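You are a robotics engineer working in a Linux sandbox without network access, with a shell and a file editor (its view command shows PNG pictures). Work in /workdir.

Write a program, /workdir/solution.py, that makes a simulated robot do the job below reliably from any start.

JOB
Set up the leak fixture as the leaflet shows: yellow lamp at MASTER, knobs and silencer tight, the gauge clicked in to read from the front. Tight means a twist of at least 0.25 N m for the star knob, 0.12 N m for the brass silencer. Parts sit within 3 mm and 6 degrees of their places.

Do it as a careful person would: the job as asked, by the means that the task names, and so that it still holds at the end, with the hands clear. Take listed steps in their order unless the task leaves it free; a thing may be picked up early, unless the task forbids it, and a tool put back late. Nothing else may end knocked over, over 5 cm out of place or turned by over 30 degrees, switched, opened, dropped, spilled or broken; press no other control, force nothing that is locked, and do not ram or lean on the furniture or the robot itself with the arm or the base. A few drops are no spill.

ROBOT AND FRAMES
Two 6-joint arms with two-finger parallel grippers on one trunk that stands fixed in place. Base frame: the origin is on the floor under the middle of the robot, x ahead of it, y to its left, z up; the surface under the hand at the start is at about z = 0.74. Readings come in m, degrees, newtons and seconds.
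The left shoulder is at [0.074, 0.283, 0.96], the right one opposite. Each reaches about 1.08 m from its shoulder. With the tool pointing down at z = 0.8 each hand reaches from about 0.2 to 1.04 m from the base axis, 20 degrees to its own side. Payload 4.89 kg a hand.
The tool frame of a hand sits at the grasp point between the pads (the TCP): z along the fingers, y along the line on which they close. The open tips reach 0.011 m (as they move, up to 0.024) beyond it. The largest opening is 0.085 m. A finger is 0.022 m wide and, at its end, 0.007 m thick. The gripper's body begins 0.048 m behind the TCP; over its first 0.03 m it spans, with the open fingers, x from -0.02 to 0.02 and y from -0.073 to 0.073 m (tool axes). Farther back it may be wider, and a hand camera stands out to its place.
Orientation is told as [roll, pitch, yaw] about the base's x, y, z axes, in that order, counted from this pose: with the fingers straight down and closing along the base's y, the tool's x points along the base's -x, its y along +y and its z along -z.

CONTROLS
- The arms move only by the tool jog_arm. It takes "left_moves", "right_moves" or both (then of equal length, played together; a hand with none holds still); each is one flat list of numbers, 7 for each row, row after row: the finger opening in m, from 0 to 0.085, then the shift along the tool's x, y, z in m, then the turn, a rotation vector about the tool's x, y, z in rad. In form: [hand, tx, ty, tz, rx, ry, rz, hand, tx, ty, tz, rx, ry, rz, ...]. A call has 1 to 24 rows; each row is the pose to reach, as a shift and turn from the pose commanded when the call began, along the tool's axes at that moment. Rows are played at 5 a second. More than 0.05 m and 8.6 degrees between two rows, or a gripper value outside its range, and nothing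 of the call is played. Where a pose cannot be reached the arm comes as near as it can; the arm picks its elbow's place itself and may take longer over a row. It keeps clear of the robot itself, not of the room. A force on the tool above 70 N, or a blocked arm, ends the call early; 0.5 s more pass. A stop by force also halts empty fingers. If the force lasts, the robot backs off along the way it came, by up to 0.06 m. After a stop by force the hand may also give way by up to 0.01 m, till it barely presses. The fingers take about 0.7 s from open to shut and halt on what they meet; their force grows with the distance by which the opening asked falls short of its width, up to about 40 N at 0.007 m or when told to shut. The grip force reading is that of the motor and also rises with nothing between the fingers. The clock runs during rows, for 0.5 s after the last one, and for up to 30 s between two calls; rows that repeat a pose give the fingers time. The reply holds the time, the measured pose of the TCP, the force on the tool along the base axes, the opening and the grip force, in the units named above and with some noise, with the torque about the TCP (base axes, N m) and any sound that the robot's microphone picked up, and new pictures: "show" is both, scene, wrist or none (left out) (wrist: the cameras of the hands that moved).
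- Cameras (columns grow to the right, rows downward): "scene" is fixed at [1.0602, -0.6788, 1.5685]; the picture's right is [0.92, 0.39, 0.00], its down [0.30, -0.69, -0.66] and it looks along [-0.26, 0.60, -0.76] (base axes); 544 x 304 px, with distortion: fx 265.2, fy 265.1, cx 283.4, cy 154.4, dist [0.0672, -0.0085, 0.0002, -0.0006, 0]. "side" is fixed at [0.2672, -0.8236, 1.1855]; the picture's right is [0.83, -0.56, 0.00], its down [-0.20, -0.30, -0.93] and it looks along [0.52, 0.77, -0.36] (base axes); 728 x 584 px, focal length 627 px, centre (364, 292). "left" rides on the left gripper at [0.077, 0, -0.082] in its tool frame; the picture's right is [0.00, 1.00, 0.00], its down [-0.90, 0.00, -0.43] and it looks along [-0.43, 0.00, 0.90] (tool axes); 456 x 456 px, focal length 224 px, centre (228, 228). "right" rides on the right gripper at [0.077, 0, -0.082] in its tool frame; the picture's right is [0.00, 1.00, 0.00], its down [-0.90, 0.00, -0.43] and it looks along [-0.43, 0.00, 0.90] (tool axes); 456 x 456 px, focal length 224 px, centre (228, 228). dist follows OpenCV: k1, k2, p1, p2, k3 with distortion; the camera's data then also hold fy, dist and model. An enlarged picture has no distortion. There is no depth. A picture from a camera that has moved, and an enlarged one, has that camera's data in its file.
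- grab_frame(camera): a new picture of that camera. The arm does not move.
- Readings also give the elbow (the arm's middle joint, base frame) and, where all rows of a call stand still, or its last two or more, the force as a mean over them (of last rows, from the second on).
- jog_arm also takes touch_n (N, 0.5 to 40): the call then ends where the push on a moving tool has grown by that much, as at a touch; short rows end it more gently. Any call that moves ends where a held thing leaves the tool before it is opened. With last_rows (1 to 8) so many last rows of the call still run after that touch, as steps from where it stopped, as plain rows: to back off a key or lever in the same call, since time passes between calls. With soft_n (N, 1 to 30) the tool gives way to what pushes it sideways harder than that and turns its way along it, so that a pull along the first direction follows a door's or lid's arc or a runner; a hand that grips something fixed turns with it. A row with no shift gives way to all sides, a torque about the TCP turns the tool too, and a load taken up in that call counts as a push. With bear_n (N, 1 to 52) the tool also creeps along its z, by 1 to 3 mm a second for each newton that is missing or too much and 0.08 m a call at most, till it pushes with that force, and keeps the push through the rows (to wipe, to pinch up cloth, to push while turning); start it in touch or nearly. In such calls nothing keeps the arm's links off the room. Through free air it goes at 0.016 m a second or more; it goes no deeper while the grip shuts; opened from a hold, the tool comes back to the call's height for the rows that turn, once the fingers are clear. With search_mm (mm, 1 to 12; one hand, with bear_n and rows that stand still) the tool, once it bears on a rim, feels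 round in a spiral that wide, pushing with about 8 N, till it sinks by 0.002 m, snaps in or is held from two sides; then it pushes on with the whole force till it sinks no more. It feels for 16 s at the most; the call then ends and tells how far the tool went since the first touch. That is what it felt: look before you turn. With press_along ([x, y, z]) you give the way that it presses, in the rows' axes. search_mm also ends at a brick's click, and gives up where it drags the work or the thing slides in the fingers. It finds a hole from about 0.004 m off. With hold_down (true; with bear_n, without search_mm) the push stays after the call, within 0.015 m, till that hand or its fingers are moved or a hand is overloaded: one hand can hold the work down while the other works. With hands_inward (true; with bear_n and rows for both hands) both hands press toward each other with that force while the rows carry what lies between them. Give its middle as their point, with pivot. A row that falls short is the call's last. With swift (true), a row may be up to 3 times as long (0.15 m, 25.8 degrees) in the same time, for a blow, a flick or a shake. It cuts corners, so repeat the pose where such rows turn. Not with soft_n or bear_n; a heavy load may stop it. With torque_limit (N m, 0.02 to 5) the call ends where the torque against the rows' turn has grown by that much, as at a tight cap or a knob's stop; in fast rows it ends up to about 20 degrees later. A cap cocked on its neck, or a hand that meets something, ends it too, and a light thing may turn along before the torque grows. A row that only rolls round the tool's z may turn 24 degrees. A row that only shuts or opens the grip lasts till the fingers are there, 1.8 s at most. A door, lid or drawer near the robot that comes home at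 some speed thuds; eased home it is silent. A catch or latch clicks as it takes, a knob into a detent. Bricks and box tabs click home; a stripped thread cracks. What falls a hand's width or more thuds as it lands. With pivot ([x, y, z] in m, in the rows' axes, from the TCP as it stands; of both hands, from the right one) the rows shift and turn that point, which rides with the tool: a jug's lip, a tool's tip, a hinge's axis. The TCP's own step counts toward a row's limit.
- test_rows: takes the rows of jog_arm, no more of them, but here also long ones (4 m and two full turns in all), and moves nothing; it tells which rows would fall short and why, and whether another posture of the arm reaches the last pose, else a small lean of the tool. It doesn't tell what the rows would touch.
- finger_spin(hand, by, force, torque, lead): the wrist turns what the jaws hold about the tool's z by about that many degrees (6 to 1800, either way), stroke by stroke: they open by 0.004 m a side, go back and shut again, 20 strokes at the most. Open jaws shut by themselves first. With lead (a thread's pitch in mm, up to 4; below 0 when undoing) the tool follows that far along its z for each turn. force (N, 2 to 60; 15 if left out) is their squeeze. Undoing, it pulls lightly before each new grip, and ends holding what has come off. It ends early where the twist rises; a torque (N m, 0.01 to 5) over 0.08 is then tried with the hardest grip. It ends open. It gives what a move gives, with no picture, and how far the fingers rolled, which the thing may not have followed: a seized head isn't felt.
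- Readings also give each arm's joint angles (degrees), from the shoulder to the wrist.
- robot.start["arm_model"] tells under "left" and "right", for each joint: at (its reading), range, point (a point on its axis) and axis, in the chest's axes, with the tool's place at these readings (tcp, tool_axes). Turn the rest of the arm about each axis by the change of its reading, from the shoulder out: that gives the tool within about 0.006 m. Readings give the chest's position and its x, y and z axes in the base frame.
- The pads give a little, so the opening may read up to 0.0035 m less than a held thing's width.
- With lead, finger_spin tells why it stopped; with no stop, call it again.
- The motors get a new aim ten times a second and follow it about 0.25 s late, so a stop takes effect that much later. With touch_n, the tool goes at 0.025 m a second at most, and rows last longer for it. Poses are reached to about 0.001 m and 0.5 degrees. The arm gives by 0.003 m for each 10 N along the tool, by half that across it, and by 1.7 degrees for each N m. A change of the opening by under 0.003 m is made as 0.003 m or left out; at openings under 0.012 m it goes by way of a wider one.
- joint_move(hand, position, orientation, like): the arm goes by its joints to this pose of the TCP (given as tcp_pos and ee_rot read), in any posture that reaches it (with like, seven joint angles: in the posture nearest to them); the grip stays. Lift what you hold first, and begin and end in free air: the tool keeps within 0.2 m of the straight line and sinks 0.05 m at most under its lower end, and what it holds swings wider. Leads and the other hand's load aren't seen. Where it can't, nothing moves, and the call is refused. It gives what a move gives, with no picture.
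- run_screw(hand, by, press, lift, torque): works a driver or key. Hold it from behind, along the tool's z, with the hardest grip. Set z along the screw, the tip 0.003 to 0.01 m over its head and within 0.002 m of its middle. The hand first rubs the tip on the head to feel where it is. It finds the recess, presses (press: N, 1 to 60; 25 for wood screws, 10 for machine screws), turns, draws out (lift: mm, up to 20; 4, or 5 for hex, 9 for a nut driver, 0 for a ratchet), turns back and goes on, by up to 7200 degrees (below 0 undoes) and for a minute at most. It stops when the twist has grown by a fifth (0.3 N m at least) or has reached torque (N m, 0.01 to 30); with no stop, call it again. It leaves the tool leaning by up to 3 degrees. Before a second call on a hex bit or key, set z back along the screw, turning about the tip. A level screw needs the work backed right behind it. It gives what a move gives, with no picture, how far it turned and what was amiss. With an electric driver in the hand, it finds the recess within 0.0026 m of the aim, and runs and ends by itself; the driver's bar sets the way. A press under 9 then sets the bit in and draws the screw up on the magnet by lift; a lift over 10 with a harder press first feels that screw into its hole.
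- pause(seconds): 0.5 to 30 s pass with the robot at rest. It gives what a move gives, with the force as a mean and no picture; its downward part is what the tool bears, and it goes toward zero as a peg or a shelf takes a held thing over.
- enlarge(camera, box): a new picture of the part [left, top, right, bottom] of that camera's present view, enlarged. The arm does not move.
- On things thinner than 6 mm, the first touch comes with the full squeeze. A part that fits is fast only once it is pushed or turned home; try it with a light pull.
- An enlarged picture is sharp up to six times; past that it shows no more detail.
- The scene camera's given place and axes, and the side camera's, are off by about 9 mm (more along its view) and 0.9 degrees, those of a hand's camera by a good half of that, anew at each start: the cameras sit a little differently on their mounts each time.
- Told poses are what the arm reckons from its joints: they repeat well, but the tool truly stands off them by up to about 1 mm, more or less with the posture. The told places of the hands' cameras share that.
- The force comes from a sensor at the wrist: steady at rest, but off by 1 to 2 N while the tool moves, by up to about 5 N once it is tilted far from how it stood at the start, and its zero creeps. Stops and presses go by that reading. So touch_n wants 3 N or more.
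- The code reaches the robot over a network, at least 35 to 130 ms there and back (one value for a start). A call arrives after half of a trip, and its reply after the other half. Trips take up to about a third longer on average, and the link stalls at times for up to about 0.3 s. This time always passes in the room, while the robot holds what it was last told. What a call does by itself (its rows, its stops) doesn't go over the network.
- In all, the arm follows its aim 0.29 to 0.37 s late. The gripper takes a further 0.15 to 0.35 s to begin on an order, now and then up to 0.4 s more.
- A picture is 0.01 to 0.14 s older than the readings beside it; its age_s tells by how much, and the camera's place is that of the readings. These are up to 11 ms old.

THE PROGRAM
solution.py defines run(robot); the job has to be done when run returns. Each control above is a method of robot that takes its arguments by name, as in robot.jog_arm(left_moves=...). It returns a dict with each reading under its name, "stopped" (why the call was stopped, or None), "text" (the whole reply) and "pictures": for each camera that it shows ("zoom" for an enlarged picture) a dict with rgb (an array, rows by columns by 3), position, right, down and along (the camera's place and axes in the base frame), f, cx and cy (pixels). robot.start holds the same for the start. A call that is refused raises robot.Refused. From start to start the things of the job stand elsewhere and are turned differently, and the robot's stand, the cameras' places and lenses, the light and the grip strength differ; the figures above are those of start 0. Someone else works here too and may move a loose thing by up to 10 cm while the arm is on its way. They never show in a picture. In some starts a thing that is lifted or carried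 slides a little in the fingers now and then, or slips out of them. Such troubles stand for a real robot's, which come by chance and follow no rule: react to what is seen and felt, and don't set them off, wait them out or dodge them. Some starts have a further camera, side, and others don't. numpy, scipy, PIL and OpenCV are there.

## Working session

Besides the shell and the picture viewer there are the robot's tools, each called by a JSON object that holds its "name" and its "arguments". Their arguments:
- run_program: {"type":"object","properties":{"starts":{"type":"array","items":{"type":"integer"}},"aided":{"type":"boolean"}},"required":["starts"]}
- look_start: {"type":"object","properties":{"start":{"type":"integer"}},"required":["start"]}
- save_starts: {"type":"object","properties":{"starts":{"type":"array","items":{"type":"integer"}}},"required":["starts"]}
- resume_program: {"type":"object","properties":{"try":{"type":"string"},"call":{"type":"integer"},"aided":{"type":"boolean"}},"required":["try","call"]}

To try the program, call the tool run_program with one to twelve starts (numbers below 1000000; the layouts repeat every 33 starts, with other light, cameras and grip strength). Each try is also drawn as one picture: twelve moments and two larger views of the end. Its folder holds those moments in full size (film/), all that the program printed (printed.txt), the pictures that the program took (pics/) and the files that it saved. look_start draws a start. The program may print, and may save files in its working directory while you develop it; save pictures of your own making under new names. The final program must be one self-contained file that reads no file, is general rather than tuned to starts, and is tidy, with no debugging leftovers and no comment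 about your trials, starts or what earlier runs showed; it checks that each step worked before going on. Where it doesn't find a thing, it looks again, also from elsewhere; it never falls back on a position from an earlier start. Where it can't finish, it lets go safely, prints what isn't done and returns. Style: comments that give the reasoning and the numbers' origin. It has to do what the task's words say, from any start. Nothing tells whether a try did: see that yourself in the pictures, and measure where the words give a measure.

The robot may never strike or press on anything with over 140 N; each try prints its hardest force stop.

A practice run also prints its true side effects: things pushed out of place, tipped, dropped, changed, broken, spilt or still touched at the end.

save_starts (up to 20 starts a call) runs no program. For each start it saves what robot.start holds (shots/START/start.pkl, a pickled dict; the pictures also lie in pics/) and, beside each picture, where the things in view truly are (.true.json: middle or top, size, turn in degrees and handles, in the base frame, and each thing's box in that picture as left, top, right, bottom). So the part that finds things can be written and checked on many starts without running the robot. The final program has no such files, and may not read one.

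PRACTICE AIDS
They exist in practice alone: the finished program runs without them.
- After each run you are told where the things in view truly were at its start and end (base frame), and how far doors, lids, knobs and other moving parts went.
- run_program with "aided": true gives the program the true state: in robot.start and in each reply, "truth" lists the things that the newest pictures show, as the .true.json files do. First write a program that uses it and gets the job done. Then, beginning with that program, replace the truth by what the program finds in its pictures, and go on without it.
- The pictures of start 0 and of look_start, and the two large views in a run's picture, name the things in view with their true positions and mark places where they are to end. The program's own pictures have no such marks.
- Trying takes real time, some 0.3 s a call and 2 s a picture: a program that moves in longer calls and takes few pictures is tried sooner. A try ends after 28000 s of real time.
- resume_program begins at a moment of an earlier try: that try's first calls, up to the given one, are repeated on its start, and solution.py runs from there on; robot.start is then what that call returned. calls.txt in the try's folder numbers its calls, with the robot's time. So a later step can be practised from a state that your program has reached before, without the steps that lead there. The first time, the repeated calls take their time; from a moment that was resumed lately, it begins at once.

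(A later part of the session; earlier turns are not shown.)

```bash
cd /workdir; sed -n 420,860p solution.py
```

```text
    fall = profile[:, :-2] - profile[:, 2:]
    best = np.argmax(fall[:, 1:-1], 1) + 1
    before, peak, after = (fall[np.arange(len(best)), best + k] for k in (-1, 0, 1))
    fraction = np.clip((before - after) / 2 / np.minimum(before - 2 * peak + after, -1e-6), -1, 1)
    return offsets[best + 1] + fraction / 2, peak * (peak >= np.maximum(before, after))


def fit_edges(views, shape, place, spread, reach):
    """Moves a shape till its outline lies on the pictures' edges.

    place(x) gives the shape's pose and sets whatever else the unknowns x stand for; spread is how far
    each unknown may be expected from 0, and reach how far off (m) the outline may lie at first. One more
    unknown takes up the fraction of a pixel by which glare widens an outline all round.
    Returns x and the share of the outline that was found on an edge."""
    spread = np.array([*spread, 0.5])
    scaled, share = np.zeros(len(spread)), 0.0
    for scale in (1, 0.7, 0.45, 0.25, 0.12, 0):
        pose, matches, expected = place((scaled * spread)[:-1]), [], 0
        for view in views:
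            found = []
            depth = max(apply(inv(view.camera()), pose[:3, 3])[2], 0.05)
            span = np.clip(max(scale * reach, 0.8 * MM) * view.focal[0] / depth, 1.5, 45)
            for channel, points, normals in outline(view, pose, shape):
                pixels = view.project(apply(pose, points))
                offset, steepness = find_edges(view.layer(channel), pixels, normals, span)
                good = steepness > max(2.5, 0.25 * np.percentile(steepness, 80))
                found.append((points[good], (pixels + offset[:, None] * normals)[good], normals[good]))
                expected += len(points)
            if found:
                matches.append((view, span / 5, *map(np.concatenate, zip(*found))))
        count = sum(len(match[2]) for match in matches)
        if count < 8:
            return (scaled * spread)[:-1], 0.0
        weight = np.sqrt(count / 15 / len(matches))  # neighbouring edge points err alike: a picture counts as 15

        def misses(scaled):
            *x, glare = scaled * spread
            pose = place(np.array(x))
            return np.concatenate([(((view.project(apply(pose, points)) - edges) * normals).sum(1) + glare) / tolerance
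                                   for view, tolerance, points, edges, normals in matches] + [weight * scaled])

        solution = least_squares(misses, scaled, loss=soft_loss(len(scaled)), max_nfev=6)
        scaled = solution.x
        share = np.sum(np.abs(solution.fun[:-len(scaled)]) < 2.5) / expected
    place((scaled * spread)[:-1])
    return (scaled * spread)[:-1], share


def soft_loss(priors):
    """Cauchy loss on the edges, so that wrong matches hardly pull; plain squares on the priors."""
    def loss(z):
        rho = np.array([np.log1p(z), 1 / (1 + z), 0 * z])
        rho[0, -priors:], rho[1, -priors:] = z[-priors:], 1
        return rho
    return loss


def fit_pose(views, shape, guess, spread, reach, pivot=np.eye(4)):
    """Fits a pose near the guess; spread is in mm and degrees about the guess's own axes (0: fixed)."""
    spread = np.array(spread) * np.repeat([MM, np.pi / 180], 3)
    free = spread > 0

    def place(x):
        vector = np.zeros(6)
        vector[free] = x
        return guess @ pivot @ twist(vector) @ inv(pivot)

    x, share = fit_edges(views, shape, place, spread[free], reach)
    return place(x), share


# ---------------------------------------------------------------- the kit (mm, measured in close-ups)

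def ring_pieces(count=24):
    section = [(24.4, 0.8), (25.2, 0), (28.7, 0), (29.5, 0.8), (29.5, 4.2), (28.7, 5), (25.2, 5), (24.4, 4.2)]
    cuts = np.stack([disc(radius, z, corners=2 * count) for radius, z in section], 1)
    return [np.concatenate([cuts[(2 * k + j) % (2 * count)] for j in range(3)]) for k in range(count)]


# Each part's frame lies in the middle of its underside. The gauge's x points to the top of its dial.
LOBES = [turned((5.8, 10.5), (5.8, 21.4), (3.2, 24), x=x, y=y, corners=16) for x, y, _ in disc(14, 0, corners=6) / MM]
LAMP_BODY, LENS = turned((18.5, 0), (18.5, 23), (17.6, 24)), ('pale', [disc(13.8, 23.5)])
BAR_BODY = box(range(-128, 129, 16), (-14, 14), (0, 14))
HEXAGON = apply(turn('z', 30), turned((11.6, 6), (11.6, 17.5), corners=6))
UNDER = -0.01  # the height of a flat face that looks down; it shows when a part has fallen over
SHAPES = {
    'nest': [('warm', [turned((29, 6), (29, 18)), turned((23.7, 18), (23.7, 28.5), (22.8, 29.5)),
                       turned((14.6, 0), (14.6, 6))]),
             ('light', [disc(14.4, UNDER)])],
    'ring': [('red', ring_pieces())],
    'yellow lamp': [('warm', [LAMP_BODY]), LENS],
    'black lamp': [('black', [LAMP_BODY]), LENS],
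    'bell': [('blue', [turned((29, 25), (29, 30))]), ('grey', [disc(8, 36), disc(29, UNDER)]),
             ('hollow', [disc(24.5, UNDER)])],
    'bar': [('black', [BAR_BODY]), ('dark', [disc(5, 14, x=-112), disc(5, 14, x=112)])],
    'knob': [('red', LOBES + [turned((16.3, 10.5), (16.3, 21.4), (13.7, 24))]), ('green', [disc(9, UNDER)])],
    'gauge': [('black', [turned((21, 22), (21, 41), (20.2, 42))]), ('light', [disc(18.9, 42), disc(3.5, UNDER)])],
    'silencer': [('warm', [turned((6, 0), (6, 6)), HEXAGON, turned((8.8, 17.5), (6, 37), (5, 38))])],
    'holder': [('light', [box((-60, 60), (-25, 25), (0, 20))])],
}

# The plate's frame lies in the middle of its top face, x to the back and y towards MASTER and GAUGE.
PLATE_TOP = BENCH + 22 * MM
PLATE = [('metal', [box((-50, 50), (-215, 215), [0])]),
         ('dark', [turned((4, 0), (3.8, 0.8), x=x, y=y, corners=16) for x in (-38, 38) for y in (-203, 203)]),
         ('brass', [box((-47.5, -33.5), (17, 73), [0]), turned((9, 0), (9, 22), y=175)])]
PLATE_BODY = [box((-50, 50), (-215, 215), (-22, 0)), box((50, 64), (-214, -196), (-22, -4)),  # with the hose's nipple
              disc(9, 22, y=175), disc(11, 12, y=-175),                                       # coupler and port
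              *[disc(radius, z, y=y) for radius, z in ((8, 53), (4, 74)) for y in (-112, 112)]]  # posts and studs

# The light strips on the open fingers' sides, in the tool frame, as far as they have dark all round them.
STRIPS = [('light', [box([11], (44 * side, 49.1 * side), (-26.7, 1)) for side in (-1, 1)])]

# width: between the pads; floor: lowest the finger tips may go, so that they clear what the part stands on or
# goes into; entry: how deep it goes onto or into its place; levels: where it may stand above the bench
# (on the seal rest, in the holder); corners: its symmetry, 0 for round.
Kind = namedtuple('Kind', 'width height floor entry levels corners colour')
KINDS = {
    'nest': Kind(58, 29.5, 8, 6, [0], 0, 'beige'),
    'ring': Kind(5, 5, 0.6, 11.5, [12, 0], 0, 'red'),
    'yellow lamp': Kind(37, 26, 13, 11.5, [0], 0, 'gold'),
    'black lamp': Kind(37, 26, 13, 11.5, [0], 0, 'dark'),
    'bell': Kind(58, 36, 8, 21, [0], 0, 'blue'),
    'bar': Kind(28, 14, 1.5, 21, [0], 2, 'dark'),
    'knob': Kind(37, 24, 9, 6.5, [0], 6, 'red'),
    'gauge': Kind(42, 42, 21, 14, [6, 0], 0, 'dark'),
    'silencer': Kind(22, 38, 7.5, 5.5, [14, 0], 6, 'gold'),
}
FLAT = ('ring', 'bar')  # either face of these may be up

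# The leaflet's steps: what goes where (y and z on the plate). Each height is that of the stack below it.
STEPS = [('nest', 45, -6), ('nest', -45, -6), ('ring', -45, 12), ('ring', 45, 12),
         ('yellow lamp', 45, 12), ('black lamp', -45, 12), ('bell', 45, 17), ('bell', -45, 17),
         ('bar', 0, 53), ('knob', 112, 67), ('knob', -112, 67), ('gauge', 175, 8), ('silencer', -175, 6)]

# Pitch, travel from the first bite to the seat, and the opening at which the fingers swing clear round the
# corners (mm); the twist that counts as tight (N m).
Thread = namedtuple('Thread', 'pitch travel clear tight')
THREADS = {'knob': Thread(1.25, 5.8, 53, 0.25), 'silencer': Thread(1.25, 3.6, 32, 0.12)}


# ---------------------------------------------------------------- finding things by their colours

def band(inner, outer):
    return lambda x, y: (np.hypot(x, y) >= inner) & (np.hypot(x, y) <= outer)


def frame(length, width, inner=None):
    """A rectangle, or only the rim that lies more than `inner` outside of it (10 mm wide)."""
    def inside(x, y, grow):
        return (abs(x) <= length / 2 + grow) & (abs(y) <= width / 2 + grow)
    return lambda x, y: inside(x, y, 0) if inner is None else inside(x, y, inner + 10) & ~inside(x, y, inner)


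# What each thing looks like from above: (colour, height over the bench in mm, zone, share of the zone
# that has this colour). A share below 0 stands for the part of the zone that has any other colour.
LOOKS = {
    'plate': [('bench', 22, frame(96, 426), -0.95), ('pale', 22, frame(96, 426), 0.6),
              ('bench', 10, frame(100, 430, 10), 0.8), ('gold', 22, lambda x, y: frame(22, 56)(x + 40, y - 45), 0.3)],
    'holder': [('bench', 20, frame(116, 46), -0.95), ('pale', 20, frame(116, 46), 0.6),
               ('bench', 10, frame(120, 50, 5), 0.7)],
    'bar': [('black', 12, frame(250, 22), 0.9), ('black', 7, frame(256, 28, 5), -0.9)],
    'bell': [('blue', 29, band(11, 26), 0.9), ('blue', 29, band(33, 39), -0.9)],
    'nest': [('pale', 22, band(0, 26), 0.9), ('pale', 18, band(35, 41), -0.85)],
    'ring': [('red', 14, band(25, 29.5), 0.7), ('red', 14, band(0, 18), -0.95)],
    'knob': [('red', 21, band(0, 15), 0.95), ('red', 21, band(25, 31), -0.9)],
    'yellow lamp': [('gold', 20, band(14, 19), 0.7), ('pale', 25, band(4, 11), 0.7), ('gold', 15, band(27, 33), -0.9)],
    'black lamp': [('black', 22, band(15, 19), 0.6), ('pale', 25, band(4, 11), 0.7), ('black', 15, band(27, 33), -0.8)],
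    'gauge': [('pale', 45, band(0, 16), 0.8), ('black', 35, band(19, 25), 0.3), ('pale', 40, band(20, 24), -0.6)],
    'silencer': [('gold', 24, band(0, 8), 0.7), ('gold', 24, band(24, 30), -0.9)],
}
LIKELY = 0.6  # a thing in plain view scores about 1, the bare bench 0
YAWS = {'plate': range(-12, 13, 2), 'holder': range(0, 180, 10), 'bar': range(0, 180, 4)}


def likeness(views, name, area):
    """How well the thing's looks fit at each cell of the area (0 to about 1), and at which yaw."""
    layers = [[sum(view.from_above(view.colour(which), BENCH + height * MM, area) for view in views)
               for which in (colour, 'any')] for colour, height, _, _ in LOOKS[name]]
    reach = {'plate': 120, 'bar': 74, 'holder': 42}.get(name, 21)
    x, y = np.mgrid[-reach:reach + 1, -reach:reach + 1] * CELL / MM
    scores, yaws = [], YAWS.get(name, [0])
    for yaw in yaws:
        cos, sin = np.cos(np.radians(yaw)), np.sin(np.radians(yaw))
        score = 1
        for (_, _, zone, share), (coloured, seen) in zip(LOOKS[name], layers):
            kernel = np.float32(zone(x * cos + y * sin, y * cos - x * sin))
            hits = (coloured if share > 0 else seen - coloured) / np.maximum(seen, 0.5)
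            hits, seen = (cv2.filter2D(image, -1, kernel / kernel.sum(), borderType=cv2.BORDER_CONSTANT)
                          for image in (hits, np.minimum(seen, 1)))
            ratio = hits / np.maximum(seen, 0.7) / abs(share)
            score = score * np.minimum(ratio, 0.8 + 0.2 * ratio)
        scores.append(score)
    return np.max(scores, 0), np.array(yaws)[np.argmax(scores, 0)]


def area_round(point, radius):
    (top, bottom), (left, right) = cells([point[:2] - radius, point[:2] + radius])
    return np.s_[top:bottom + 1, left:right + 1]


def paint(image, points, value, grow=0.0):
    """Fills the cells under a convex body, and `grow` beyond it."""
    corners = cv2.convexHull(np.int32((points[:, 1::-1] - MAP_CORNER[::-1]) / CELL * 8))
    cv2.fillConvexPoly(image, corners, value, shift=3)
    if grow:
        cv2.polylines(image, [corners], True, value, int(2 * grow / CELL), shift=3)


def widened(image, radius):
    size = 2 * int(round(radius / CELL)) + 1
    return cv2.dilate(image, cv2.getStructuringElement(cv2.MORPH_ELLIPSE, (size, size)))


class Thing:
    def __init__(self, name, pose):
        self.name, self.pose, self.loose = name, pose, True

    def pieces(self):
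        return [apply(self.pose, piece) for _, pieces in SHAPES[self.name] for piece in pieces]

    def points(self):
        return np.concatenate(self.pieces())

    def middle(self):
        return apply(self.pose, [0, 0, KINDS[self.name].height * MM / 2 if self.name in KINDS else 0])

    def radius(self):
        return np.linalg.norm(self.points() - self.middle(), axis=1).max()

    def is_upright(self):
        return lean_of(self.pose) < (8 if self.name == 'ring' else 30)

    def is_over(self, seat, height, lean):
        """Whether it is within 3 mm of the seat sideways, and within this height and lean of it."""
        x, y, z = self.middle() - Thing(self.name, seat).middle()
        turned = wrap(yaw_of(self.pose) - yaw_of(seat), 180) if self.name == 'bar' else 0
        return np.hypot(x, y) < 3 * MM and abs(z) < height and lean_of(self.pose) < lean and abs(turned) < 3


class Bench:
    """Where everything is: the plate, the parts, and the heights of whatever else stands on the bench."""

    MARGINS = (2 * MM, 5 * MM, 9 * MM, 14 * MM)

    def __init__(self, views, plate):
        self.plate, self.things = [apply(plate, piece) for piece in PLATE_BODY], []
        # A column is solid up to the first level at which some camera sees the green bench through it.
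        levels = np.array([2, 7, 13, 21, 31, 44, 60, 80, 105, 135, 170, 215, 270]) * MM
        self.clutter, solid = np.zeros(MAP_SIZE, np.float32), np.ones(MAP_SIZE, bool)
        greens = [cv2.erode(view.colour('bench'), np.ones((2, 2))) for view in views]
        for level, above in zip(levels, levels[1:]):
            for view, green in zip(views, greens):
                solid &= view.from_above(green, BENCH + level, WHOLE_MAP) < 0.9
            self.clutter[solid] = above
        top = np.zeros(MAP_SIZE, np.uint8)
        cv2.fillConvexPoly(top, cv2.convexHull(cv2.findNonZero(
            cv2.erode(np.uint8(self.clutter == 0), np.ones((15, 15))))), 1)
        self.clutter *= widened(top, 0.014)
        self.explain(self.plate[0], 0)
        # The box, the bin and the leaflet are both tall and wide; no part is looked for on them.
        bulky = widened(1 - widened(np.uint8(self.clutter < 0.07), 0.04), 0.04)
        self.open = (1 - widened(1 - top, 0.03)) & (1 - bulky) & (np.hypot(MAP_X - 0.06, abs(MAP_Y) - 0.42) < 1.12)
        self.slope_leaflet(plate)

    def slope_leaflet(self, plate):
        """No camera sees green through the air over the leaflet, so it comes out as an upright wall behind the plate.
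        It really rises at about 60 degrees, which leaves the fingers room at its foot."""
        depth = np.cumsum((self.clutter > 0.07) & (MAP_X > plate[0, 3]), 0) * CELL
        foot = (depth > 0) & (depth < 0.03) & (abs(MAP_Y - plate[1, 3]) < 0.22)
        self.clutter[foot] = np.minimum(self.clutter, 0.01 + 2.1 * depth)[foot]

    def explain(self, points, level):
        """Takes a known thing, with the strip of bench that it hides, out of the clutter."""
        cap = np.ones(MAP_SIZE, np.float32)
        paint(cap, points, level, 0.014)
        np.minimum(self.clutter, cap, out=self.clutter)

    def search(self, views, name, part=None, radius=0.12):
        """The likeliest place for one more thing of this name, or for a known part that has moved by up to the
        radius, and how likely it is."""
        free, area = self.open.copy(), WHOLE_MAP
        if part:
            x, y, _ = part.middle()
            free &= np.hypot(MAP_X - x, MAP_Y - y) < radius
            area = area_round(part.middle(), radius + part.radius() + 0.02)
        for piece in self.plate[:2]:
            paint(free, piece, 0, 4 * MM)
        for thing in self.things:
            if thing is not part and {thing.name, name} not in ({'holder', 'gauge'}, {'holder', 'silencer'}):
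                paint(free, thing.points(), 0, 0.015 if thing.name == name else 4 * MM)
        score, yaws = likeness(views, name, area)
        score *= free[area]
        row, column = np.unravel_index(score.argmax(), score.shape)
        level = KINDS[name].levels[0] * MM if name in KINDS else 0
        place = cell_place(row + area[0].start, column + area[1].start)
        return shift(*place, BENCH + level) @ turn('z', yaws[row, column]), score[row, column]

    def refresh(self, view, but=None):
        """Follows the loose things that are no longer where this picture should show them."""
        for thing in self.things:
            in_view = view.shows(view.project(thing.points())).mean() > 0.7
            if in_view and thing.loose and thing.name in KINDS and thing is not but:
                there = self.search([view], thing.name, thing, 0.01)[1]
                pose, score = self.search([view], thing.name, thing) if there < 0.4 else (None, 0)
                if score > max(LIKELY, 2 * there):
                    thing.pose = pose

    def stray(self, view, part, near, radius, mistakes=()):
        """The middle of a patch of the part's colour that no other thing accounts for, the nearer the better.
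        It is given at the height of `near`; None if there is no such patch within the radius."""
        colour = KINDS[part.name].colour
        known = [apply(view.arm.plate, piece) for piece in PLATE[2][1] if colour == 'gold']
        known += [thing.points() for thing in self.things
                  if thing is not part and (KINDS[thing.name].colour if thing.name in KINDS else 'beige') == colour]
        mask = view.colour(colour)
        for points in known:
            if apply(inv(view.camera()), points)[:, 2].min() > 0.03:
                hull = cv2.convexHull(np.int32(view.project(points)))
                cv2.polylines(cv2.fillConvexPoly(mask, hull, 0), [hull], True, 0, 7)
        patches = view.from_above(cv2.erode(mask, np.ones((2, 2))), near[2], WHOLE_MAP) * self.open
        for place in mistakes:
            patches[area_round(place, 0.03)] = 0
        blur = 0.7 * part.radius() + 5 * MM
        area = cv2.GaussianBlur(np.float32(patches), (0, 0), blur / CELL) * 2 * np.pi * blur ** 2
        distance = np.hypot(MAP_X - near[0], MAP_Y - near[1])
        peaks = (area == widened(area, 0.006)) & (area > 1e-4) & (distance < radius)  # the silencer shows 4 cm2
        best = np.unravel_index(np.argmax(peaks * np.minimum(area, 5e-4) / (distance + 0.03)), MAP_SIZE)
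        return np.array([*cell_place(*best), near[2]]) if peaks.any() else None

    def put(self, thing, pose):
        """Enters a thing where it has been found. The clutter there was the thing itself, unless it came later."""
        thing.pose = pose
        points = apply(pose, disc(18, 0)) if thing.name == 'silencer' else thing.points()  # it may be lying
        if thing not in self.things or np.mean(self.clutter[cells(thing.points())] > 0) > 0.7:
            self.explain(points, pose[2, 3] - BENCH if thing.name == 'ring' else 0)
        if thing not in self.things:
            self.things.append(thing)
        return thing

    def heights(self, *without):
        """Height maps of all but these parts, widened by each of the margins."""
        things = [thing for thing in self.things if thing not in without]
        tops = [(piece, piece[:, 2].max(), 0) for piece in sum((thing.pieces() for thing in things), self.plate)]
        for nest in (thing for thing in things if thing.name == 'nest' and not thing.loose):
            mouth = apply(nest.pose, disc(19.5, 30))  # of the lamp's pocket
            tops.append((mouth, mouth[0, 2], 12 * MM))
        heights = np.full(MAP_SIZE, BENCH, np.float32)
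        for piece, top, depth in sorted(tops, key=lambda entry: entry[1]):
            paint(heights, piece, top - depth)
        return [widened(np.maximum(heights, self.clutter + BENCH), margin) for margin in self.MARGINS]

    def in_sight(self, view, part):
        """The share of the part that nothing else hides from the camera."""
        rays = np.linspace(part.points(), view.camera()[:3, 3], 40)[2:]
        return np.mean((self.heights(part)[0][cells(rays)] < rays[..., 2]).all(0))

    def free_spot(self, part):
        """The roomiest place within easy reach of both hands."""
        taken = np.uint8(self.heights(part)[0] > BENCH + 3 * MM)
        if part.name == 'bar':
            taken = cv2.dilate(taken, np.ones((1, int(0.23 / CELL))))
        room = cv2.distanceTransform(1 - taken, cv2.DIST_L2, 5) * CELL
        score = np.minimum(room, 0.1) - 0.15 * np.hypot(MAP_X - 0.66, MAP_Y)
        score[(MAP_X < 0.52) | (np.hypot(MAP_X - 0.06, abs(MAP_Y) + 0.42) > 0.87)] = -1
        return shift(*cell_place(*np.unravel_index(score.argmax(), MAP_SIZE)), BENCH)


# ---------------------------------------------------------------- measuring by outlines

def fit_plate_and_mount(arm, views, guess):
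    """Sets how the arm's camera truly sits and where the plate is. Returns the share of its outline found.

    Errors of the mount turn with the hand while the plate stays, so views from all round tell the two apart.
    The fingers then fix the camera's place exactly, and it is left only to turn about them."""
    bare = copy(views[-1])
    bare.layers = {'hand': np.ones(bare.rgb.shape[:2], np.uint8)}
    # The mounts are off by about 5 mm and half a degree. The plate's height is freed once the camera's place is known.
    for leeway, height, reach in ((0.005, 1e-6, 0.02), (1e-6, 0.001, 0.004)):
        mount = arm.mount
        pivot = shift(*apply(inv(CAMERA @ mount), np.concatenate(STRIPS[0][1]).mean(0)))

        def plate(x):
            arm.mount = mount @ pivot @ twist(x[4:]) @ inv(pivot)
            return guess @ twist([*x[:3], 0, 0, x[3]])

        def fingers(x):
            arm.mount = mount @ shift(*x)
            return bare.hand

        x, share = fit_edges(views, PLATE, plate, [0.01, 0.01, height, 0.02] + [leeway] * 3 + [0.01] * 3, reach)
        guess = arm.plate = plate(x)
        mount = arm.mount
        fit_edges([bare], STRIPS, fingers, [0.002] * 3, 0.0025)
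        for view in views:
            view.layers.pop('hand', None)
    return share


# The share of its outline that a true fit finds: of any thing, of a fallen part that is let take any pose,
# and of a part that stands free on the bench.
SURE, PLAIN, CLEAR = 0.45, 0.5, 0.68


def lying(place, yaw, kind):
    """The pose of a part that lies on its side with its middle over the place."""
    middle = shift(*place[:2], BENCH + kind.width * MM / 2)
    return middle @ turn('z', yaw) @ turn('y', 90) @ shift(z=-kind.height * MM / 2)


def best_fit(view, name, guesses, spread, reach=0.006):
    """Fits from each guess, and the best of them once more."""
    pose, _ = max((fit_pose([view], SHAPES[name], guess, spread, reach) for guess in guesses), key=lambda fit: fit[1])
    return fit_pose([view], SHAPES[name], pose, spread, reach / 2)


def spun(pose, kind):
    """A six-cornered outline is only found from a guess that is turned nearly right."""
    return [pose @ turn('z', yaw) for yaw in ((0, 20, 40) if kind.corners == 6 else [0])]


def standing_pose(view, part):
    """How a part stands on the bench near where it is thought to be, and the share of its outline found."""
    kind, (x, y, _) = KINDS[part.name], part.middle()
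    yaw = yaw_of(part.pose) if part.name == 'bar' else 0
    guesses = [pose for level in kind.levels for pose in spun(shift(x, y, BENCH + level * MM) @ turn('z', yaw), kind)]
    pose, share = best_fit(view, part.name, guesses, (5, 5, 0, 0, 0, 10 * bool(kind.corners)))
    return (with_dial(view, pose) if part.name == 'gauge' else pose), share


def fallen_pose(views, name, spots):
    """How a part lies, in whatever way and on whatever it has fallen, and the share of its outline found.
    The spots lie on each view's ray to the middle of its colour."""
    kind = KINDS[name]
    rays = [unit(spot - view.camera()[:3, 3]) for view, spot in zip(views, spots)]
    across = [np.eye(3) - 0.9999 * np.outer(ray, ray) for ray in rays]  # short of 1, for rays that run side by side
    meeting = np.linalg.solve(sum(across), sum(part @ spot for part, spot in zip(across, spots)))
    shape = SHAPES[name]
    middle = shift(z=np.mean([limit(np.concatenate(shape[0][1])[:, 2]) for limit in (np.min, np.max)]))
    if name == 'bar':  # flat, with one end propped up, leaning, or on its narrow side
        attitudes = [turn('z', yaw) @ turn(*tilt) for yaw in range(0, 180, 6)
```

```bash
cd /workdir; sed -n 860,1270p solution.py
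```

```text
        attitudes = [turn('z', yaw) @ turn(*tilt) for yaw in range(0, 180, 6)
                     for tilt in (('y', 0), ('y', 12), ('y', -12), ('x', 45), ('x', -45), ('x', 90))]
    else:
        leans = [(0, 0), (0, 180), *product(range(0, 360, 45), (25, 60) if name == 'ring' else (40, 90, 140))]
        attitudes = [turn('z', yaw) @ turn('y', lean) @ turn('z', spin) for yaw, lean in leans
                     for spin in ((0, 30) if kind.corners else [0]) if lean < 180 or name != 'ring']

    def fit(guess, reach):
        spread = (5, 5, 5, 3 if name == 'bar' else 15, 15, 15 * bool(kind.corners))
        return fit_pose(views, shape, guess, spread, reach, middle)

    def lowest(pose):
        return min(Thing(name, pose).points()[:, 2].min(), apply(pose, kind.height * MM * UP)[2])

    def rated(pose):
        """Each picture is allowed a millimetre of error of its own. Of two fits that both lie on edges,
        the one that explains more of them is the true one."""
        share = np.mean([fit_pose([view], shape, pose, (1, 1, 1, 0, 0, 0), 0.002)[1] for view in views])
        points = sum(len(points) for view in views for _, points, _ in outline(view, pose, shape))
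        return (share - 0.4) * points if lowest(pose) > BENCH - 5 * MM else -np.inf, share, pose

    # What is seen of a part is its near side, so its middle may lie well behind where the rays meet.
    fits = [fit(shift(*meeting + depth * unit(sum(rays))) @ attitude @ inv(middle), 0.009)
            for attitude in attitudes for depth in (0, 0.016)]
    fits.sort(key=lambda fit: -fit[1] if lowest(fit[0]) > BENCH - 0.02 else 0)
    poses = [fit(pose, 0.005)[0] for pose, _ in fits[:5]]
    if name not in FLAT:  # an outline hardly tells one end from the other
        poses += [fit(pose @ middle @ turn('x', 180) @ inv(middle), 0.005)[0] for pose in poses]
    _, share, pose = max(map(rated, poses), key=lambda rating: rating[0])
    if lean_of(pose) < 5:
        pose = shift(*(pose @ middle)[:3, 3]) @ turn('z', yaw_of(pose)) @ inv(middle)
    for level in (PLATE_TOP, *(BENCH + level * MM for level in kind.levels)):  # a surer height than the pictures give
        if abs(level - max(lowest(pose), BENCH)) < 3 * MM:
            pose = shift(*sum(rays) * (level - lowest(pose)) / sum(rays)[2]) @ pose
    return (with_dial(views[-1], pose) if name == 'gauge' else pose), share


def slid_on_bench(view, part):
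    """The part's pose measured anew, if it has only been shifted and turned a little about the upright.
    Its distance from the camera is let go by a millimetre or two for the fit, but not taken over."""
    middle, ray = shift(*part.middle()), unit(part.middle() - view.camera()[:3, 3])

    def place(x):
        return shift(*ray * x[3]) @ middle @ twist([x[0], x[1], 0, 0, 0, x[2]]) @ inv(middle) @ part.pose

    turns = KINDS[part.name].corners or lean_of(part.pose) > 30
    x, share = fit_edges([view], SHAPES[part.name], place, [0.002, 0.002, 0.03 if turns else 1e-6, 0.001], 0.004)
    return place([*x[:3], 0]), share


def aloft(name):
    """A part's shape as seen off the bench: there it casts no close shadow, and the bar's holes show what is behind."""
    return [('dark' if channel == 'black' else channel, pieces)
            for channel, pieces in SHAPES[name] if channel != 'dark']


def held_pose(view, part):
    """How a held part truly sits. Flat pads only let it move in their own plane; but as they shut, a part with
    corners may turn, and the ring may roll on its wall."""
    hand, part_in_hand = view.hand, inv(view.hand) @ part.pose

    def place(x):
        return hand @ twist([*x[:5], 0]) @ part_in_hand @ twist([0, 0, 0, 0, 0, x[5]])

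    sideways, roll = (0.003, 0.1) if part.name == 'ring' else (0.0007, 1e-5)
    spin = 0.2 if KINDS[part.name].corners == 6 else 1e-5
    x, share = fit_edges([view], aloft(part.name), place, [0.003, sideways, 0.003, roll, 0.04, spin], 0.007)
    return place([*x[:5], 0]), share


def apparent_shift(view, part, pose):
    """How far (m) the part would be seen to move if it went to this pose. A picture tells little along its rays."""
    points = part.points()
    before, after = view.project(points), view.project(apply(pose @ inv(part.pose), points))
    depth = apply(inv(view.camera()), points)[:, 2]
    return np.max(np.linalg.norm(after - before, axis=1) * depth / view.focal[0] * view.shows(before))


def with_dial(view, pose):
    """The gauge's pose turned to its dial. The red needle rests on 0, 135 degrees to the left of the top."""
    rays = np.stack([disc(radius, 42, corners=360) for radius in np.arange(7, 15, 0.5)])
    redness = sample(view.layer('red'), view.project(apply(pose, rays))).mean(0)
    return pose @ turn('z', np.argmax(sum(np.roll(redness, k) for k in range(-2, 3))) - 135)


# ---------------------------------------------------------------- choosing grips

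GAP = 10 * MM  # how much wider than the part the fingers open
SPINS = np.arange(0, 360, 6)
SPUN = np.stack([turn('z', spin) for spin in SPINS])

Hold = namedtuple('Hold', 'pose width cost')  # the hand's pose in the part's frame
Leg = namedtuple('Leg', 'cost arm grip width stop')


def hold_at(point, tilt, aside, width, cost, frame=np.eye(4)):
    """The finger tips' edge goes through the point, `aside` from the middle of the pads (all in mm)."""
    pose = frame @ hand_pose(np.array(point) * MM, 0, tilt) @ shift(x=-aside * MM, z=-tip_depth(width * MM))
    return Hold(pose, width * MM, cost)


def holds(name, upright=True):
    """The ways to hold a part; each may also be spun about the part's axis."""
    kind, found = KINDS[name], []
    # A tilted hand reaches farther; past 45 degrees its camera has to be on top to clear the bench.
    # Its pads (22 mm wide) are set off towards their low corner, where they cover more of the part.
    # The soft ring goes oval between the pads, so that corner pinches its wall.
    tilts = {'ring': (30, -30, 40, -40, -50), 'bar': (0, 15, -15, 25, -25, -35, -45)}
    places = {'ring': [(0, 27.3), (0, -27.3)], 'bar': [(x, 0) for x in (0, 30, -30, 60, -60)]}
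    for tilt in tilts.get(name, (0, 10, -10, 20, -20, 30, -30, 38, -40, 45, -48, -56)):
        aside = np.clip(0.3 * tilt, *((-8, 8) if name == 'ring' else (-6, 6)))
        for x, y in places.get(name, [(0, 0)]):
            z = kind.floor + (11 - abs(aside)) * abs(np.sin(np.radians(tilt)))
            found.append(hold_at((x, y, z), tilt, aside, kind.width, abs(tilt) / 15 + abs(x) / 20))
    if not upright and name == 'ring':  # propped up, it rocks away from a pinch, so the fingers reach 6 mm past it
        found += [hold_at((0, y, -6), tilt, 0.15 * tilt, 6.5, abs(tilt) / 15)
                  for y in (27.3, -27.3) for tilt in range(-40, 41, 10)]
    if not upright and name not in FLAT:
        # Gripped half way between its end and its side, a part can be given a quarter turn with the hand
        # staying above the bench: from its head onto its side, and from its side onto its foot.
        found += [hold_at((0, 0, kind.floor + 3.5), tilt, 0, kind.width, 3) for tilt in (37, 45, -45, -53)]
        found += [hold_at((0, 0, kind.height - below), tilt, 0, kind.width, cost)
                  for tilt in (135, 143, -135, -127) for below, cost in ((8.5, 3), (10.5, 5))]
        found += [hold_at((5 * np.sign(tilt), 0, kind.floor + 5), tilt, 0, kind.width, 3)
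                  for tilt in (70, 90, 110, -70, -90, -110)]
        if name == 'silencer':  # end to end, to get it away from a wall
            across = shift(z=kind.height * MM / 2) @ turn('x', 90)
            found += [hold_at((0, 0, -7 + abs(tilt) / 8), tilt, aside, kind.height,
                              3 + abs(tilt) / 20 + abs(aside) / 8, across)
                      for tilt in (0, 20, -20) for aside in (0, 7, -7)]
    return found


@cache
def hand_points(*openings):
    """Points all over the gripper at these openings. All but the fingers count 3 mm longer, to keep clear."""
    points = []
    for opening in openings:
        for number, block in enumerate(hand_blocks(opening)):
            block = block + [0, 0, 0 if number in (4, 5, 7, 8) else 3 * MM]
            for a, b in combinations(block, 2):
                points.append(np.linspace(a, b, int(np.linalg.norm(b - a) / 0.009) + 2))
    points = np.concatenate(points)
    size = np.where(points[:, 2:] > -0.03, 0.002, 0.009)
    return points[np.unique(np.rint(points / size) + 1000 * (size > 0.002), axis=0, return_index=True)[1]]


def hand_costs(arm, frame, hold, maps, lift=0.04):
    """For each spin, how awkward the hold is on a part at this frame: infinite where it can't be done."""
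    poses = frame @ SPUN @ hold.pose
    stretch, roll = arm.posture(raised(poses, lift))
    # The hand comes down from above, so only fingers round a thin wall may close along a sloping line.
    slope, steepest = np.abs(poses[:, 2, 1]), 0.68 if hold.width < GAP else 0.2
    costs = hold.cost + np.abs(roll) / 180 + 3 * slope + np.maximum(stretch - 0.785, 0) / 0.015
    usable = ((stretch < arm.STRETCH) & (np.abs(roll) < arm.ROLL - 4) & (poses[:, 1, 3] * arm.sign > -0.25)
              & (poses[:, 2, 2] < -0.55) & (slope < steepest))
    costs[~usable] = np.inf
    poses = poses[usable]
    points = hand_points(hold.width, hold.width + GAP) @ poses[:, :3, :3].transpose(0, 2, 1) + poses[:, None, :3, 3]
    under = cells(points)
    for heights, cost in zip(maps, (np.inf, 4, 1.5, 0.7)):
        costs[usable] += np.where((heights[under] > points[..., 2]).any(1), cost, 0)
    return costs


def sweep(costs, degrees):
    """The worst cost met in a clockwise turn by so many degrees from each spin."""
    return np.max([np.roll(costs, k) for k in range(degrees // 6 + 1)], 0)


def seat_costs(arm, name, place, hold, maps):
    """As hand_costs, for the part going into its place on the plate."""
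    entry = KINDS[name].entry * MM
    if name in THREADS:  # it is turned on by 60 degrees before the hand lets go
        return sweep(hand_costs(arm, raised(arm.plate @ place, entry), hold, maps, 0.02), 60)
    if name == 'ring':  # the inner finger stops on the collar
        return hand_costs(arm, raised(arm.plate @ place, entry), hold, maps, 0.015)
    return hand_costs(arm, arm.plate @ place, hold, maps, entry + 0.008)


def turn_costs(name, final):
    """What it costs to set a part down turned by each spin against the frame of its place."""
    if name == 'bar':
        return np.where(SPINS % 180 == 0, 0, np.inf)
    return np.abs(wrap(SPINS)) / 20 + 3 * (SPINS > 0) if name == 'gauge' and final else np.zeros(len(SPINS))


def plan(bench, part, place, arms):
    """The first leg of the easiest way to the place: straight there (stop is None), or by way of a stop on
    the bench, where the other hand takes over or a fallen part is gripped anew."""
    maps, spot, upright = bench.heights(part), bench.free_spot(part), part.is_upright()
    propped = part.name == 'ring' and not upright
    stops = [None, raised(spot, 7 * MM * propped) @ turn('z', 90)]
    if not upright and part.name not in FLAT:
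        stops += [lying(spot[:3, 3], yaw, KINDS[part.name]) for yaw in range(0, 360, 90)]
    ways = [(arm, hold) for arm in arms for hold in holds(part.name, upright)]
    tables = [np.array([seat_costs(arm, part.name, place, hold, maps) if frame is None else
                        hand_costs(arm, frame, hold, maps) for arm, hold in ways]) for frame in stops + [part.pose]]
    if propped:  # a pinch only where there is no room for a deeper grip
        tables[-1][[hold.width < 6 * MM for _, hold in ways]] += 30
    index = np.arange(len(SPINS))
    legs = [Leg(0, None, None, None, None)]
    for table in tables[1:]:
        options = []
        for stop, there, rest in zip(stops, tables, legs):
            total = (table + turn_costs(part.name, False))[:, :, None] + there[:, None, :]
            total += turn_costs(part.name, stop is None)[index - index[:, None]]
            way, spin, _ = np.unravel_index(total.argmin(), total.shape)
            arm, hold = ways[way]
            options.append(Leg(total.min() + 6 + rest.cost, arm, SPUN[spin] @ hold.pose, hold.width, stop))
        legs.append(min(options, key=lambda leg: leg.cost))
    return legs[-1]


def plan_pushing(bench, part, arms):
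    """How the shut finger tips can push a part to where it can be gripped, or else stir it so that it lies in
    another way: the arm, its pose behind the part, and the way that it goes from there."""
    others, everything, points = bench.heights(part), bench.heights(), part.points()
    low, high = max(points[:, 2].min(), BENCH), points[:, 2].max()
    grips = list(product(arms, holds(part.name, part.is_upright())))
    tips = [(arm, hold_at((0, 0, 0), tilt, 9 * np.sign(tilt), 0, abs(tilt) / 15))
            for arm in arms for tilt in range(-40, 41, 10)]

    def rubbing(way):
        """The greatest share of the part that meets something on the way. It slides along what it only grazes."""
        return max(np.mean(others[0][cells(points + step)] > np.maximum(points[:, 2], low + 10 * MM))
                   for step in np.linspace(0, way, 12))

    def frees(way):
        there = shift(*way) @ part.pose
        return any(min(hand_costs(arm, there, hold, others[1:]) + turn_costs(part.name, False)) < np.inf
                   for arm, hold in grips)

    ways = [way for length in (25, 45, 75, 110, 160, 220) for way in disc(length, 0, corners=24)
            if rubbing(way) < rubbing(0 * way) + 0.15]
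    ways.sort(key=lambda way: np.linalg.norm(way) + 0.7 * way[0] + rubbing(way))  # rather to the front than the back
    stirs = [way for way in ways if way[0] < MM]  # never towards the back, where the hands reach least
    stirs.sort(key=lambda way: abs(np.linalg.norm(way) - 0.05) + 0.2 * way[0] + rubbing(way))
    # Pushed near its top, a part only rocks.
    for way, level, gap in product([*filter(frees, ways), *stirs], (0.25, 0.55), (0.024, 0.016)):
        heading = unit(way)
        along = points @ heading
        rear = points[along < along.min() + 0.015].mean(0)
        start = rear - heading * (rear @ heading - along.min() + gap)
        start[2] = low + level * (high - low)
        path = np.linspace(start, start + way + heading * (gap - 0.008), int(np.linalg.norm(way) / 0.02) + 3)
        if (others[1][cells(path)] > start[2]).any():
            continue
        costs = np.zeros((len(tips), len(SPINS)))
        for point, maps in zip(path, [everything] + len(path) * [others]):
            for row, (arm, tip) in zip(costs, tips):
                if row.min() < np.inf:
                    row += hand_costs(arm, shift(*point), tip, maps)
        if costs.min() < np.inf:
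            best, spin = np.unravel_index(costs.argmin(), costs.shape)
            return tips[best][0], shift(*start) @ SPUN[spin] @ tips[best][1].pose, path[-1] - start
    raise Trouble('there is no room to grip it')


def detour(arm, start, goal, taken):
    """How far the middle of a way should bulge out (x, y) to keep over bare bench, where a part that slips
    lands soft and flat."""
    bulges = np.array(list(product(np.arange(-5, 6) * 0.04, repeat=2)))
    t = np.linspace(0, 1, 60)[:, None]
    ways = start[:2] + (goal[:2] - start[:2]) * t + 4 * t * (1 - t) * bulges[:, None]
    far = np.linalg.norm(ways - arm.base[:2], axis=-1)
    beyond = ((far > max(0.85, far[0, 0], far[0, -1]))
              | (ways[..., 0] < 0.5) | (abs(ways[..., 1] - 0.2 * arm.sign) > 0.42))
    costs = (1 + 4 * taken[cells(ways)] + 20 * beyond)[:, 1:] * np.linalg.norm(np.diff(ways, axis=1), axis=-1)
    return bulges[costs.sum(1).argmin()]


def route(arm, goal, points, heights, low):
    """Rows that take the hand (and these points, in its frame) up, across and down to the goal, 15 mm clear of
    everything. A low route keeps close over the bench."""
    start = arm.pose
    bulge = np.zeros(2)
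    if low:
        bulge = detour(arm, start[:3, 3], goal[:3, 3], widened(np.uint8(heights > BENCH + 3 * MM), 0.02))
    level = (min if low else max)(start[2, 3], goal[2, 3])
    first, last = (raised(pose, level - pose[2, 3]) for pose in (start, goal))
    way = np.linalg.norm(last[:3, 3] - first[:3, 3])
    poses = [first] + arm.line(first, last, 0.03 * (way + MM) / (way + MM + 4 * np.linalg.norm(bulge)))
    poses = [shift(*4 * t * (1 - t) * bulge) @ pose for t, pose in zip(np.linspace(0, 1, len(poses)), poses)]
    swept = [apply(arm.within_reach(pose), points) for pose in poses]
    lacks = np.array([max(0, (heights[cells(there)] + 0.015 - there[:, 2]).max()) for there in swept])
    lacks[[0, -1]] = np.maximum(lacks[[0, -1]], [start[2, 3] - level, goal[2, 3] - level])
    # The arm lags and cuts corners, so each height is kept for a row on either side, and left by 25 mm a row.
    rows_apart = abs(np.arange(len(poses)) - np.arange(len(poses))[:, None])
    lifts = (lacks - 0.025 * np.maximum(rows_apart - 1, 0)).max(1)
    poses = [raised(pose, lift) for pose, lift in zip(poses, lifts)]
    return arm.line(start, poses[0], 0.03) + poses + poses[-1:] + arm.line(poses[-1], goal, 0.03)


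def plan_turning(bench, part, place, arms):
    """The arm, hold, first spin and length of the longest stroke with which a seated part can be turned."""
    maps, options = bench.heights(part), []
    for arm in arms:
        for hold in holds(part.name):
            costs = hand_costs(arm, arm.plate @ place, hold, maps)
            for degrees in range(12, 169, 12):
                worst = sweep(costs, degrees)
                options.append((worst.min() + 900 / degrees, arm, hold, SPINS[worst.argmin()], degrees))
    cost, *best = min(options, key=lambda option: option[0])
    if cost == np.inf:
        raise Trouble('there is no room to turn it')
    return best


# ---------------------------------------------------------------- the job

Load = namedtuple('Load', 'arm part grip width')  # grip: the hand's pose in the part's frame

ATTEMPTS = 10  # at each step
# Where a hand looks over its half of the bench (x, y to its own side), 0.3 m above it.
OVERLOOKS = [(0.64, 0.12), (0.82, 0.14), (0.90, 0.42)]
# Where it looks at the plate from all round, to learn how its camera sits (x, y, z in mm on the plate, yaw, tilt).
SIGHTINGS = [(-10, 190, 170, -95, 0), (0, 140, 110, -20, 15), (-10, 60, 130, 85, 0), (0, 40, 100, -10, 20)]


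class Job:
    def __init__(self, robot):
        self.arms = [Arm(robot, 'left'), Arm(robot, 'right')]
        self.bench = self.load = None

    # ---- getting to know the bench

    def survey(self):
        views = []
        for arm in self.arms:
            views.append(View(arm.lens, arm))
            arm.grip = WIDE
            arm.move(arm.home, rest=2)
            views.append(arm.picture())
        for arm in self.arms:
            for x, y in OVERLOOKS:
                arm.move(hand_pose((x, y * arm.sign, 1.03), 0), rest=2, step=0.045)
                views.append(arm.picture())
            self.calibrate(arm, views)
            arm.move(raised(arm.pose, 0.05), arm.home, step=0.045)
        for view in views:
            view.layers.clear()  # they were made before the mounts were known
        self.bench = Bench(views, self.arms[0].plate)
        # The easiest come first, since each thing found is ruled out for those that follow.
        for name in ('bar', 'bell', 'bell', 'ring', 'ring', 'knob', 'knob', 'yellow lamp', 'holder',
                     'black lamp', 'nest', 'nest', 'gauge', 'silencer'):
            pose, score = self.bench.search(views, name)
            if score > LIKELY:
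                self.bench.put(Thing(name, pose), pose)

    def calibrate(self, arm, views):
        """Finds the plate and the camera's true mount together, and adds the pictures taken to the views."""
        for lift in (0, 0.04):
            scores, yaws = likeness(views, 'plate', WHOLE_MAP)
            best = np.unravel_index(scores.argmax(), MAP_SIZE)
            guess = shift(*cell_place(*best), PLATE_TOP) @ turn('z', yaws[best])
            for x, y, z, yaw, tilt in SIGHTINGS if scores[best] > 0.2 else []:
                sighting = hand_pose(np.array([x, y * arm.sign, z]) * MM, yaw * arm.sign, tilt)
                arm.move(raised(guess @ sighting, lift), rest=2, step=0.045)
                views.append(arm.picture())
            share = fit_plate_and_mount(arm, [view for view in views if view.arm is arm], guess)
            if share > SURE:
                return
            arm.move(hand_pose((0.8, 0.05 * arm.sign, 1.08), 0), rest=2)
            views.append(arm.picture())
        raise Trouble('the plate was not found')

    # ---- getting about

    def travel(self, arm, goal, rest=1):
        """Takes one hand to the goal, once the other is out of the way."""
        for other in self.arms:
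            if other is not arm and np.linalg.norm(other.pose[:3, 3] - other.home[:3, 3]) > 0.02:
                self.travel(other, other.home)
        points, part = hand_points(round(max(arm.grip, arm.width), 3), round(arm.width, 3)), None
        if self.load and self.load.arm is arm:
            part = self.load.part
            points = np.r_[points, Thing(part.name, inv(self.load.grip)).points()]
        poses = route(arm, goal, points, self.bench.heights(part)[-1], low=part is not None)
        stopped = arm.play([arm.within_reach(pose) for pose in poses + [goal] * rest])
        if stopped:
            raise Trouble(stopped)

    def look(self, arm, point, yaw, distance=0.115):
        """Brings the open hand to where its camera sees the point from close by."""
        heading = np.degrees(np.arctan2(point[1] - arm.base[1], point[0] - arm.base[0]))
        heights = self.bench.heights()[-1]
        for towards, back, tilt in product((yaw, heading), (0, 0.04, 0.1, 0.2), (0, 10, 20, 30, 40)):
            pose = hand_pose(point, towards, tilt) @ shift(z=-distance - back)
            points = apply(pose, hand_points(WIDE))
            if arm.reaches(pose) and (points[:, 2] > heights[cells(points)] + 0.01).all():
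                break
        arm.grip = WIDE
        self.travel(arm, pose, rest=2)

    def working_arm(self):
        return max(self.arms, key=lambda arm: np.linalg.norm(arm.pose[:3, 3] - arm.home[:3, 3]))

    def nearer_arm(self, point):
        return self.arms[0 if point[1] > 0 else 1]

    # ---- finding a part

    def inspect(self, arm, part, yaw):
        """Measures a standing part from close by, following it if it has been moved. Tells whether it was found."""
        for _ in range(3):
            expected = part.middle()
            self.look(arm, expected, yaw)
            self.bench.refresh(arm.picture())
            if np.linalg.norm(part.middle() - expected) < 0.03:
                break
```

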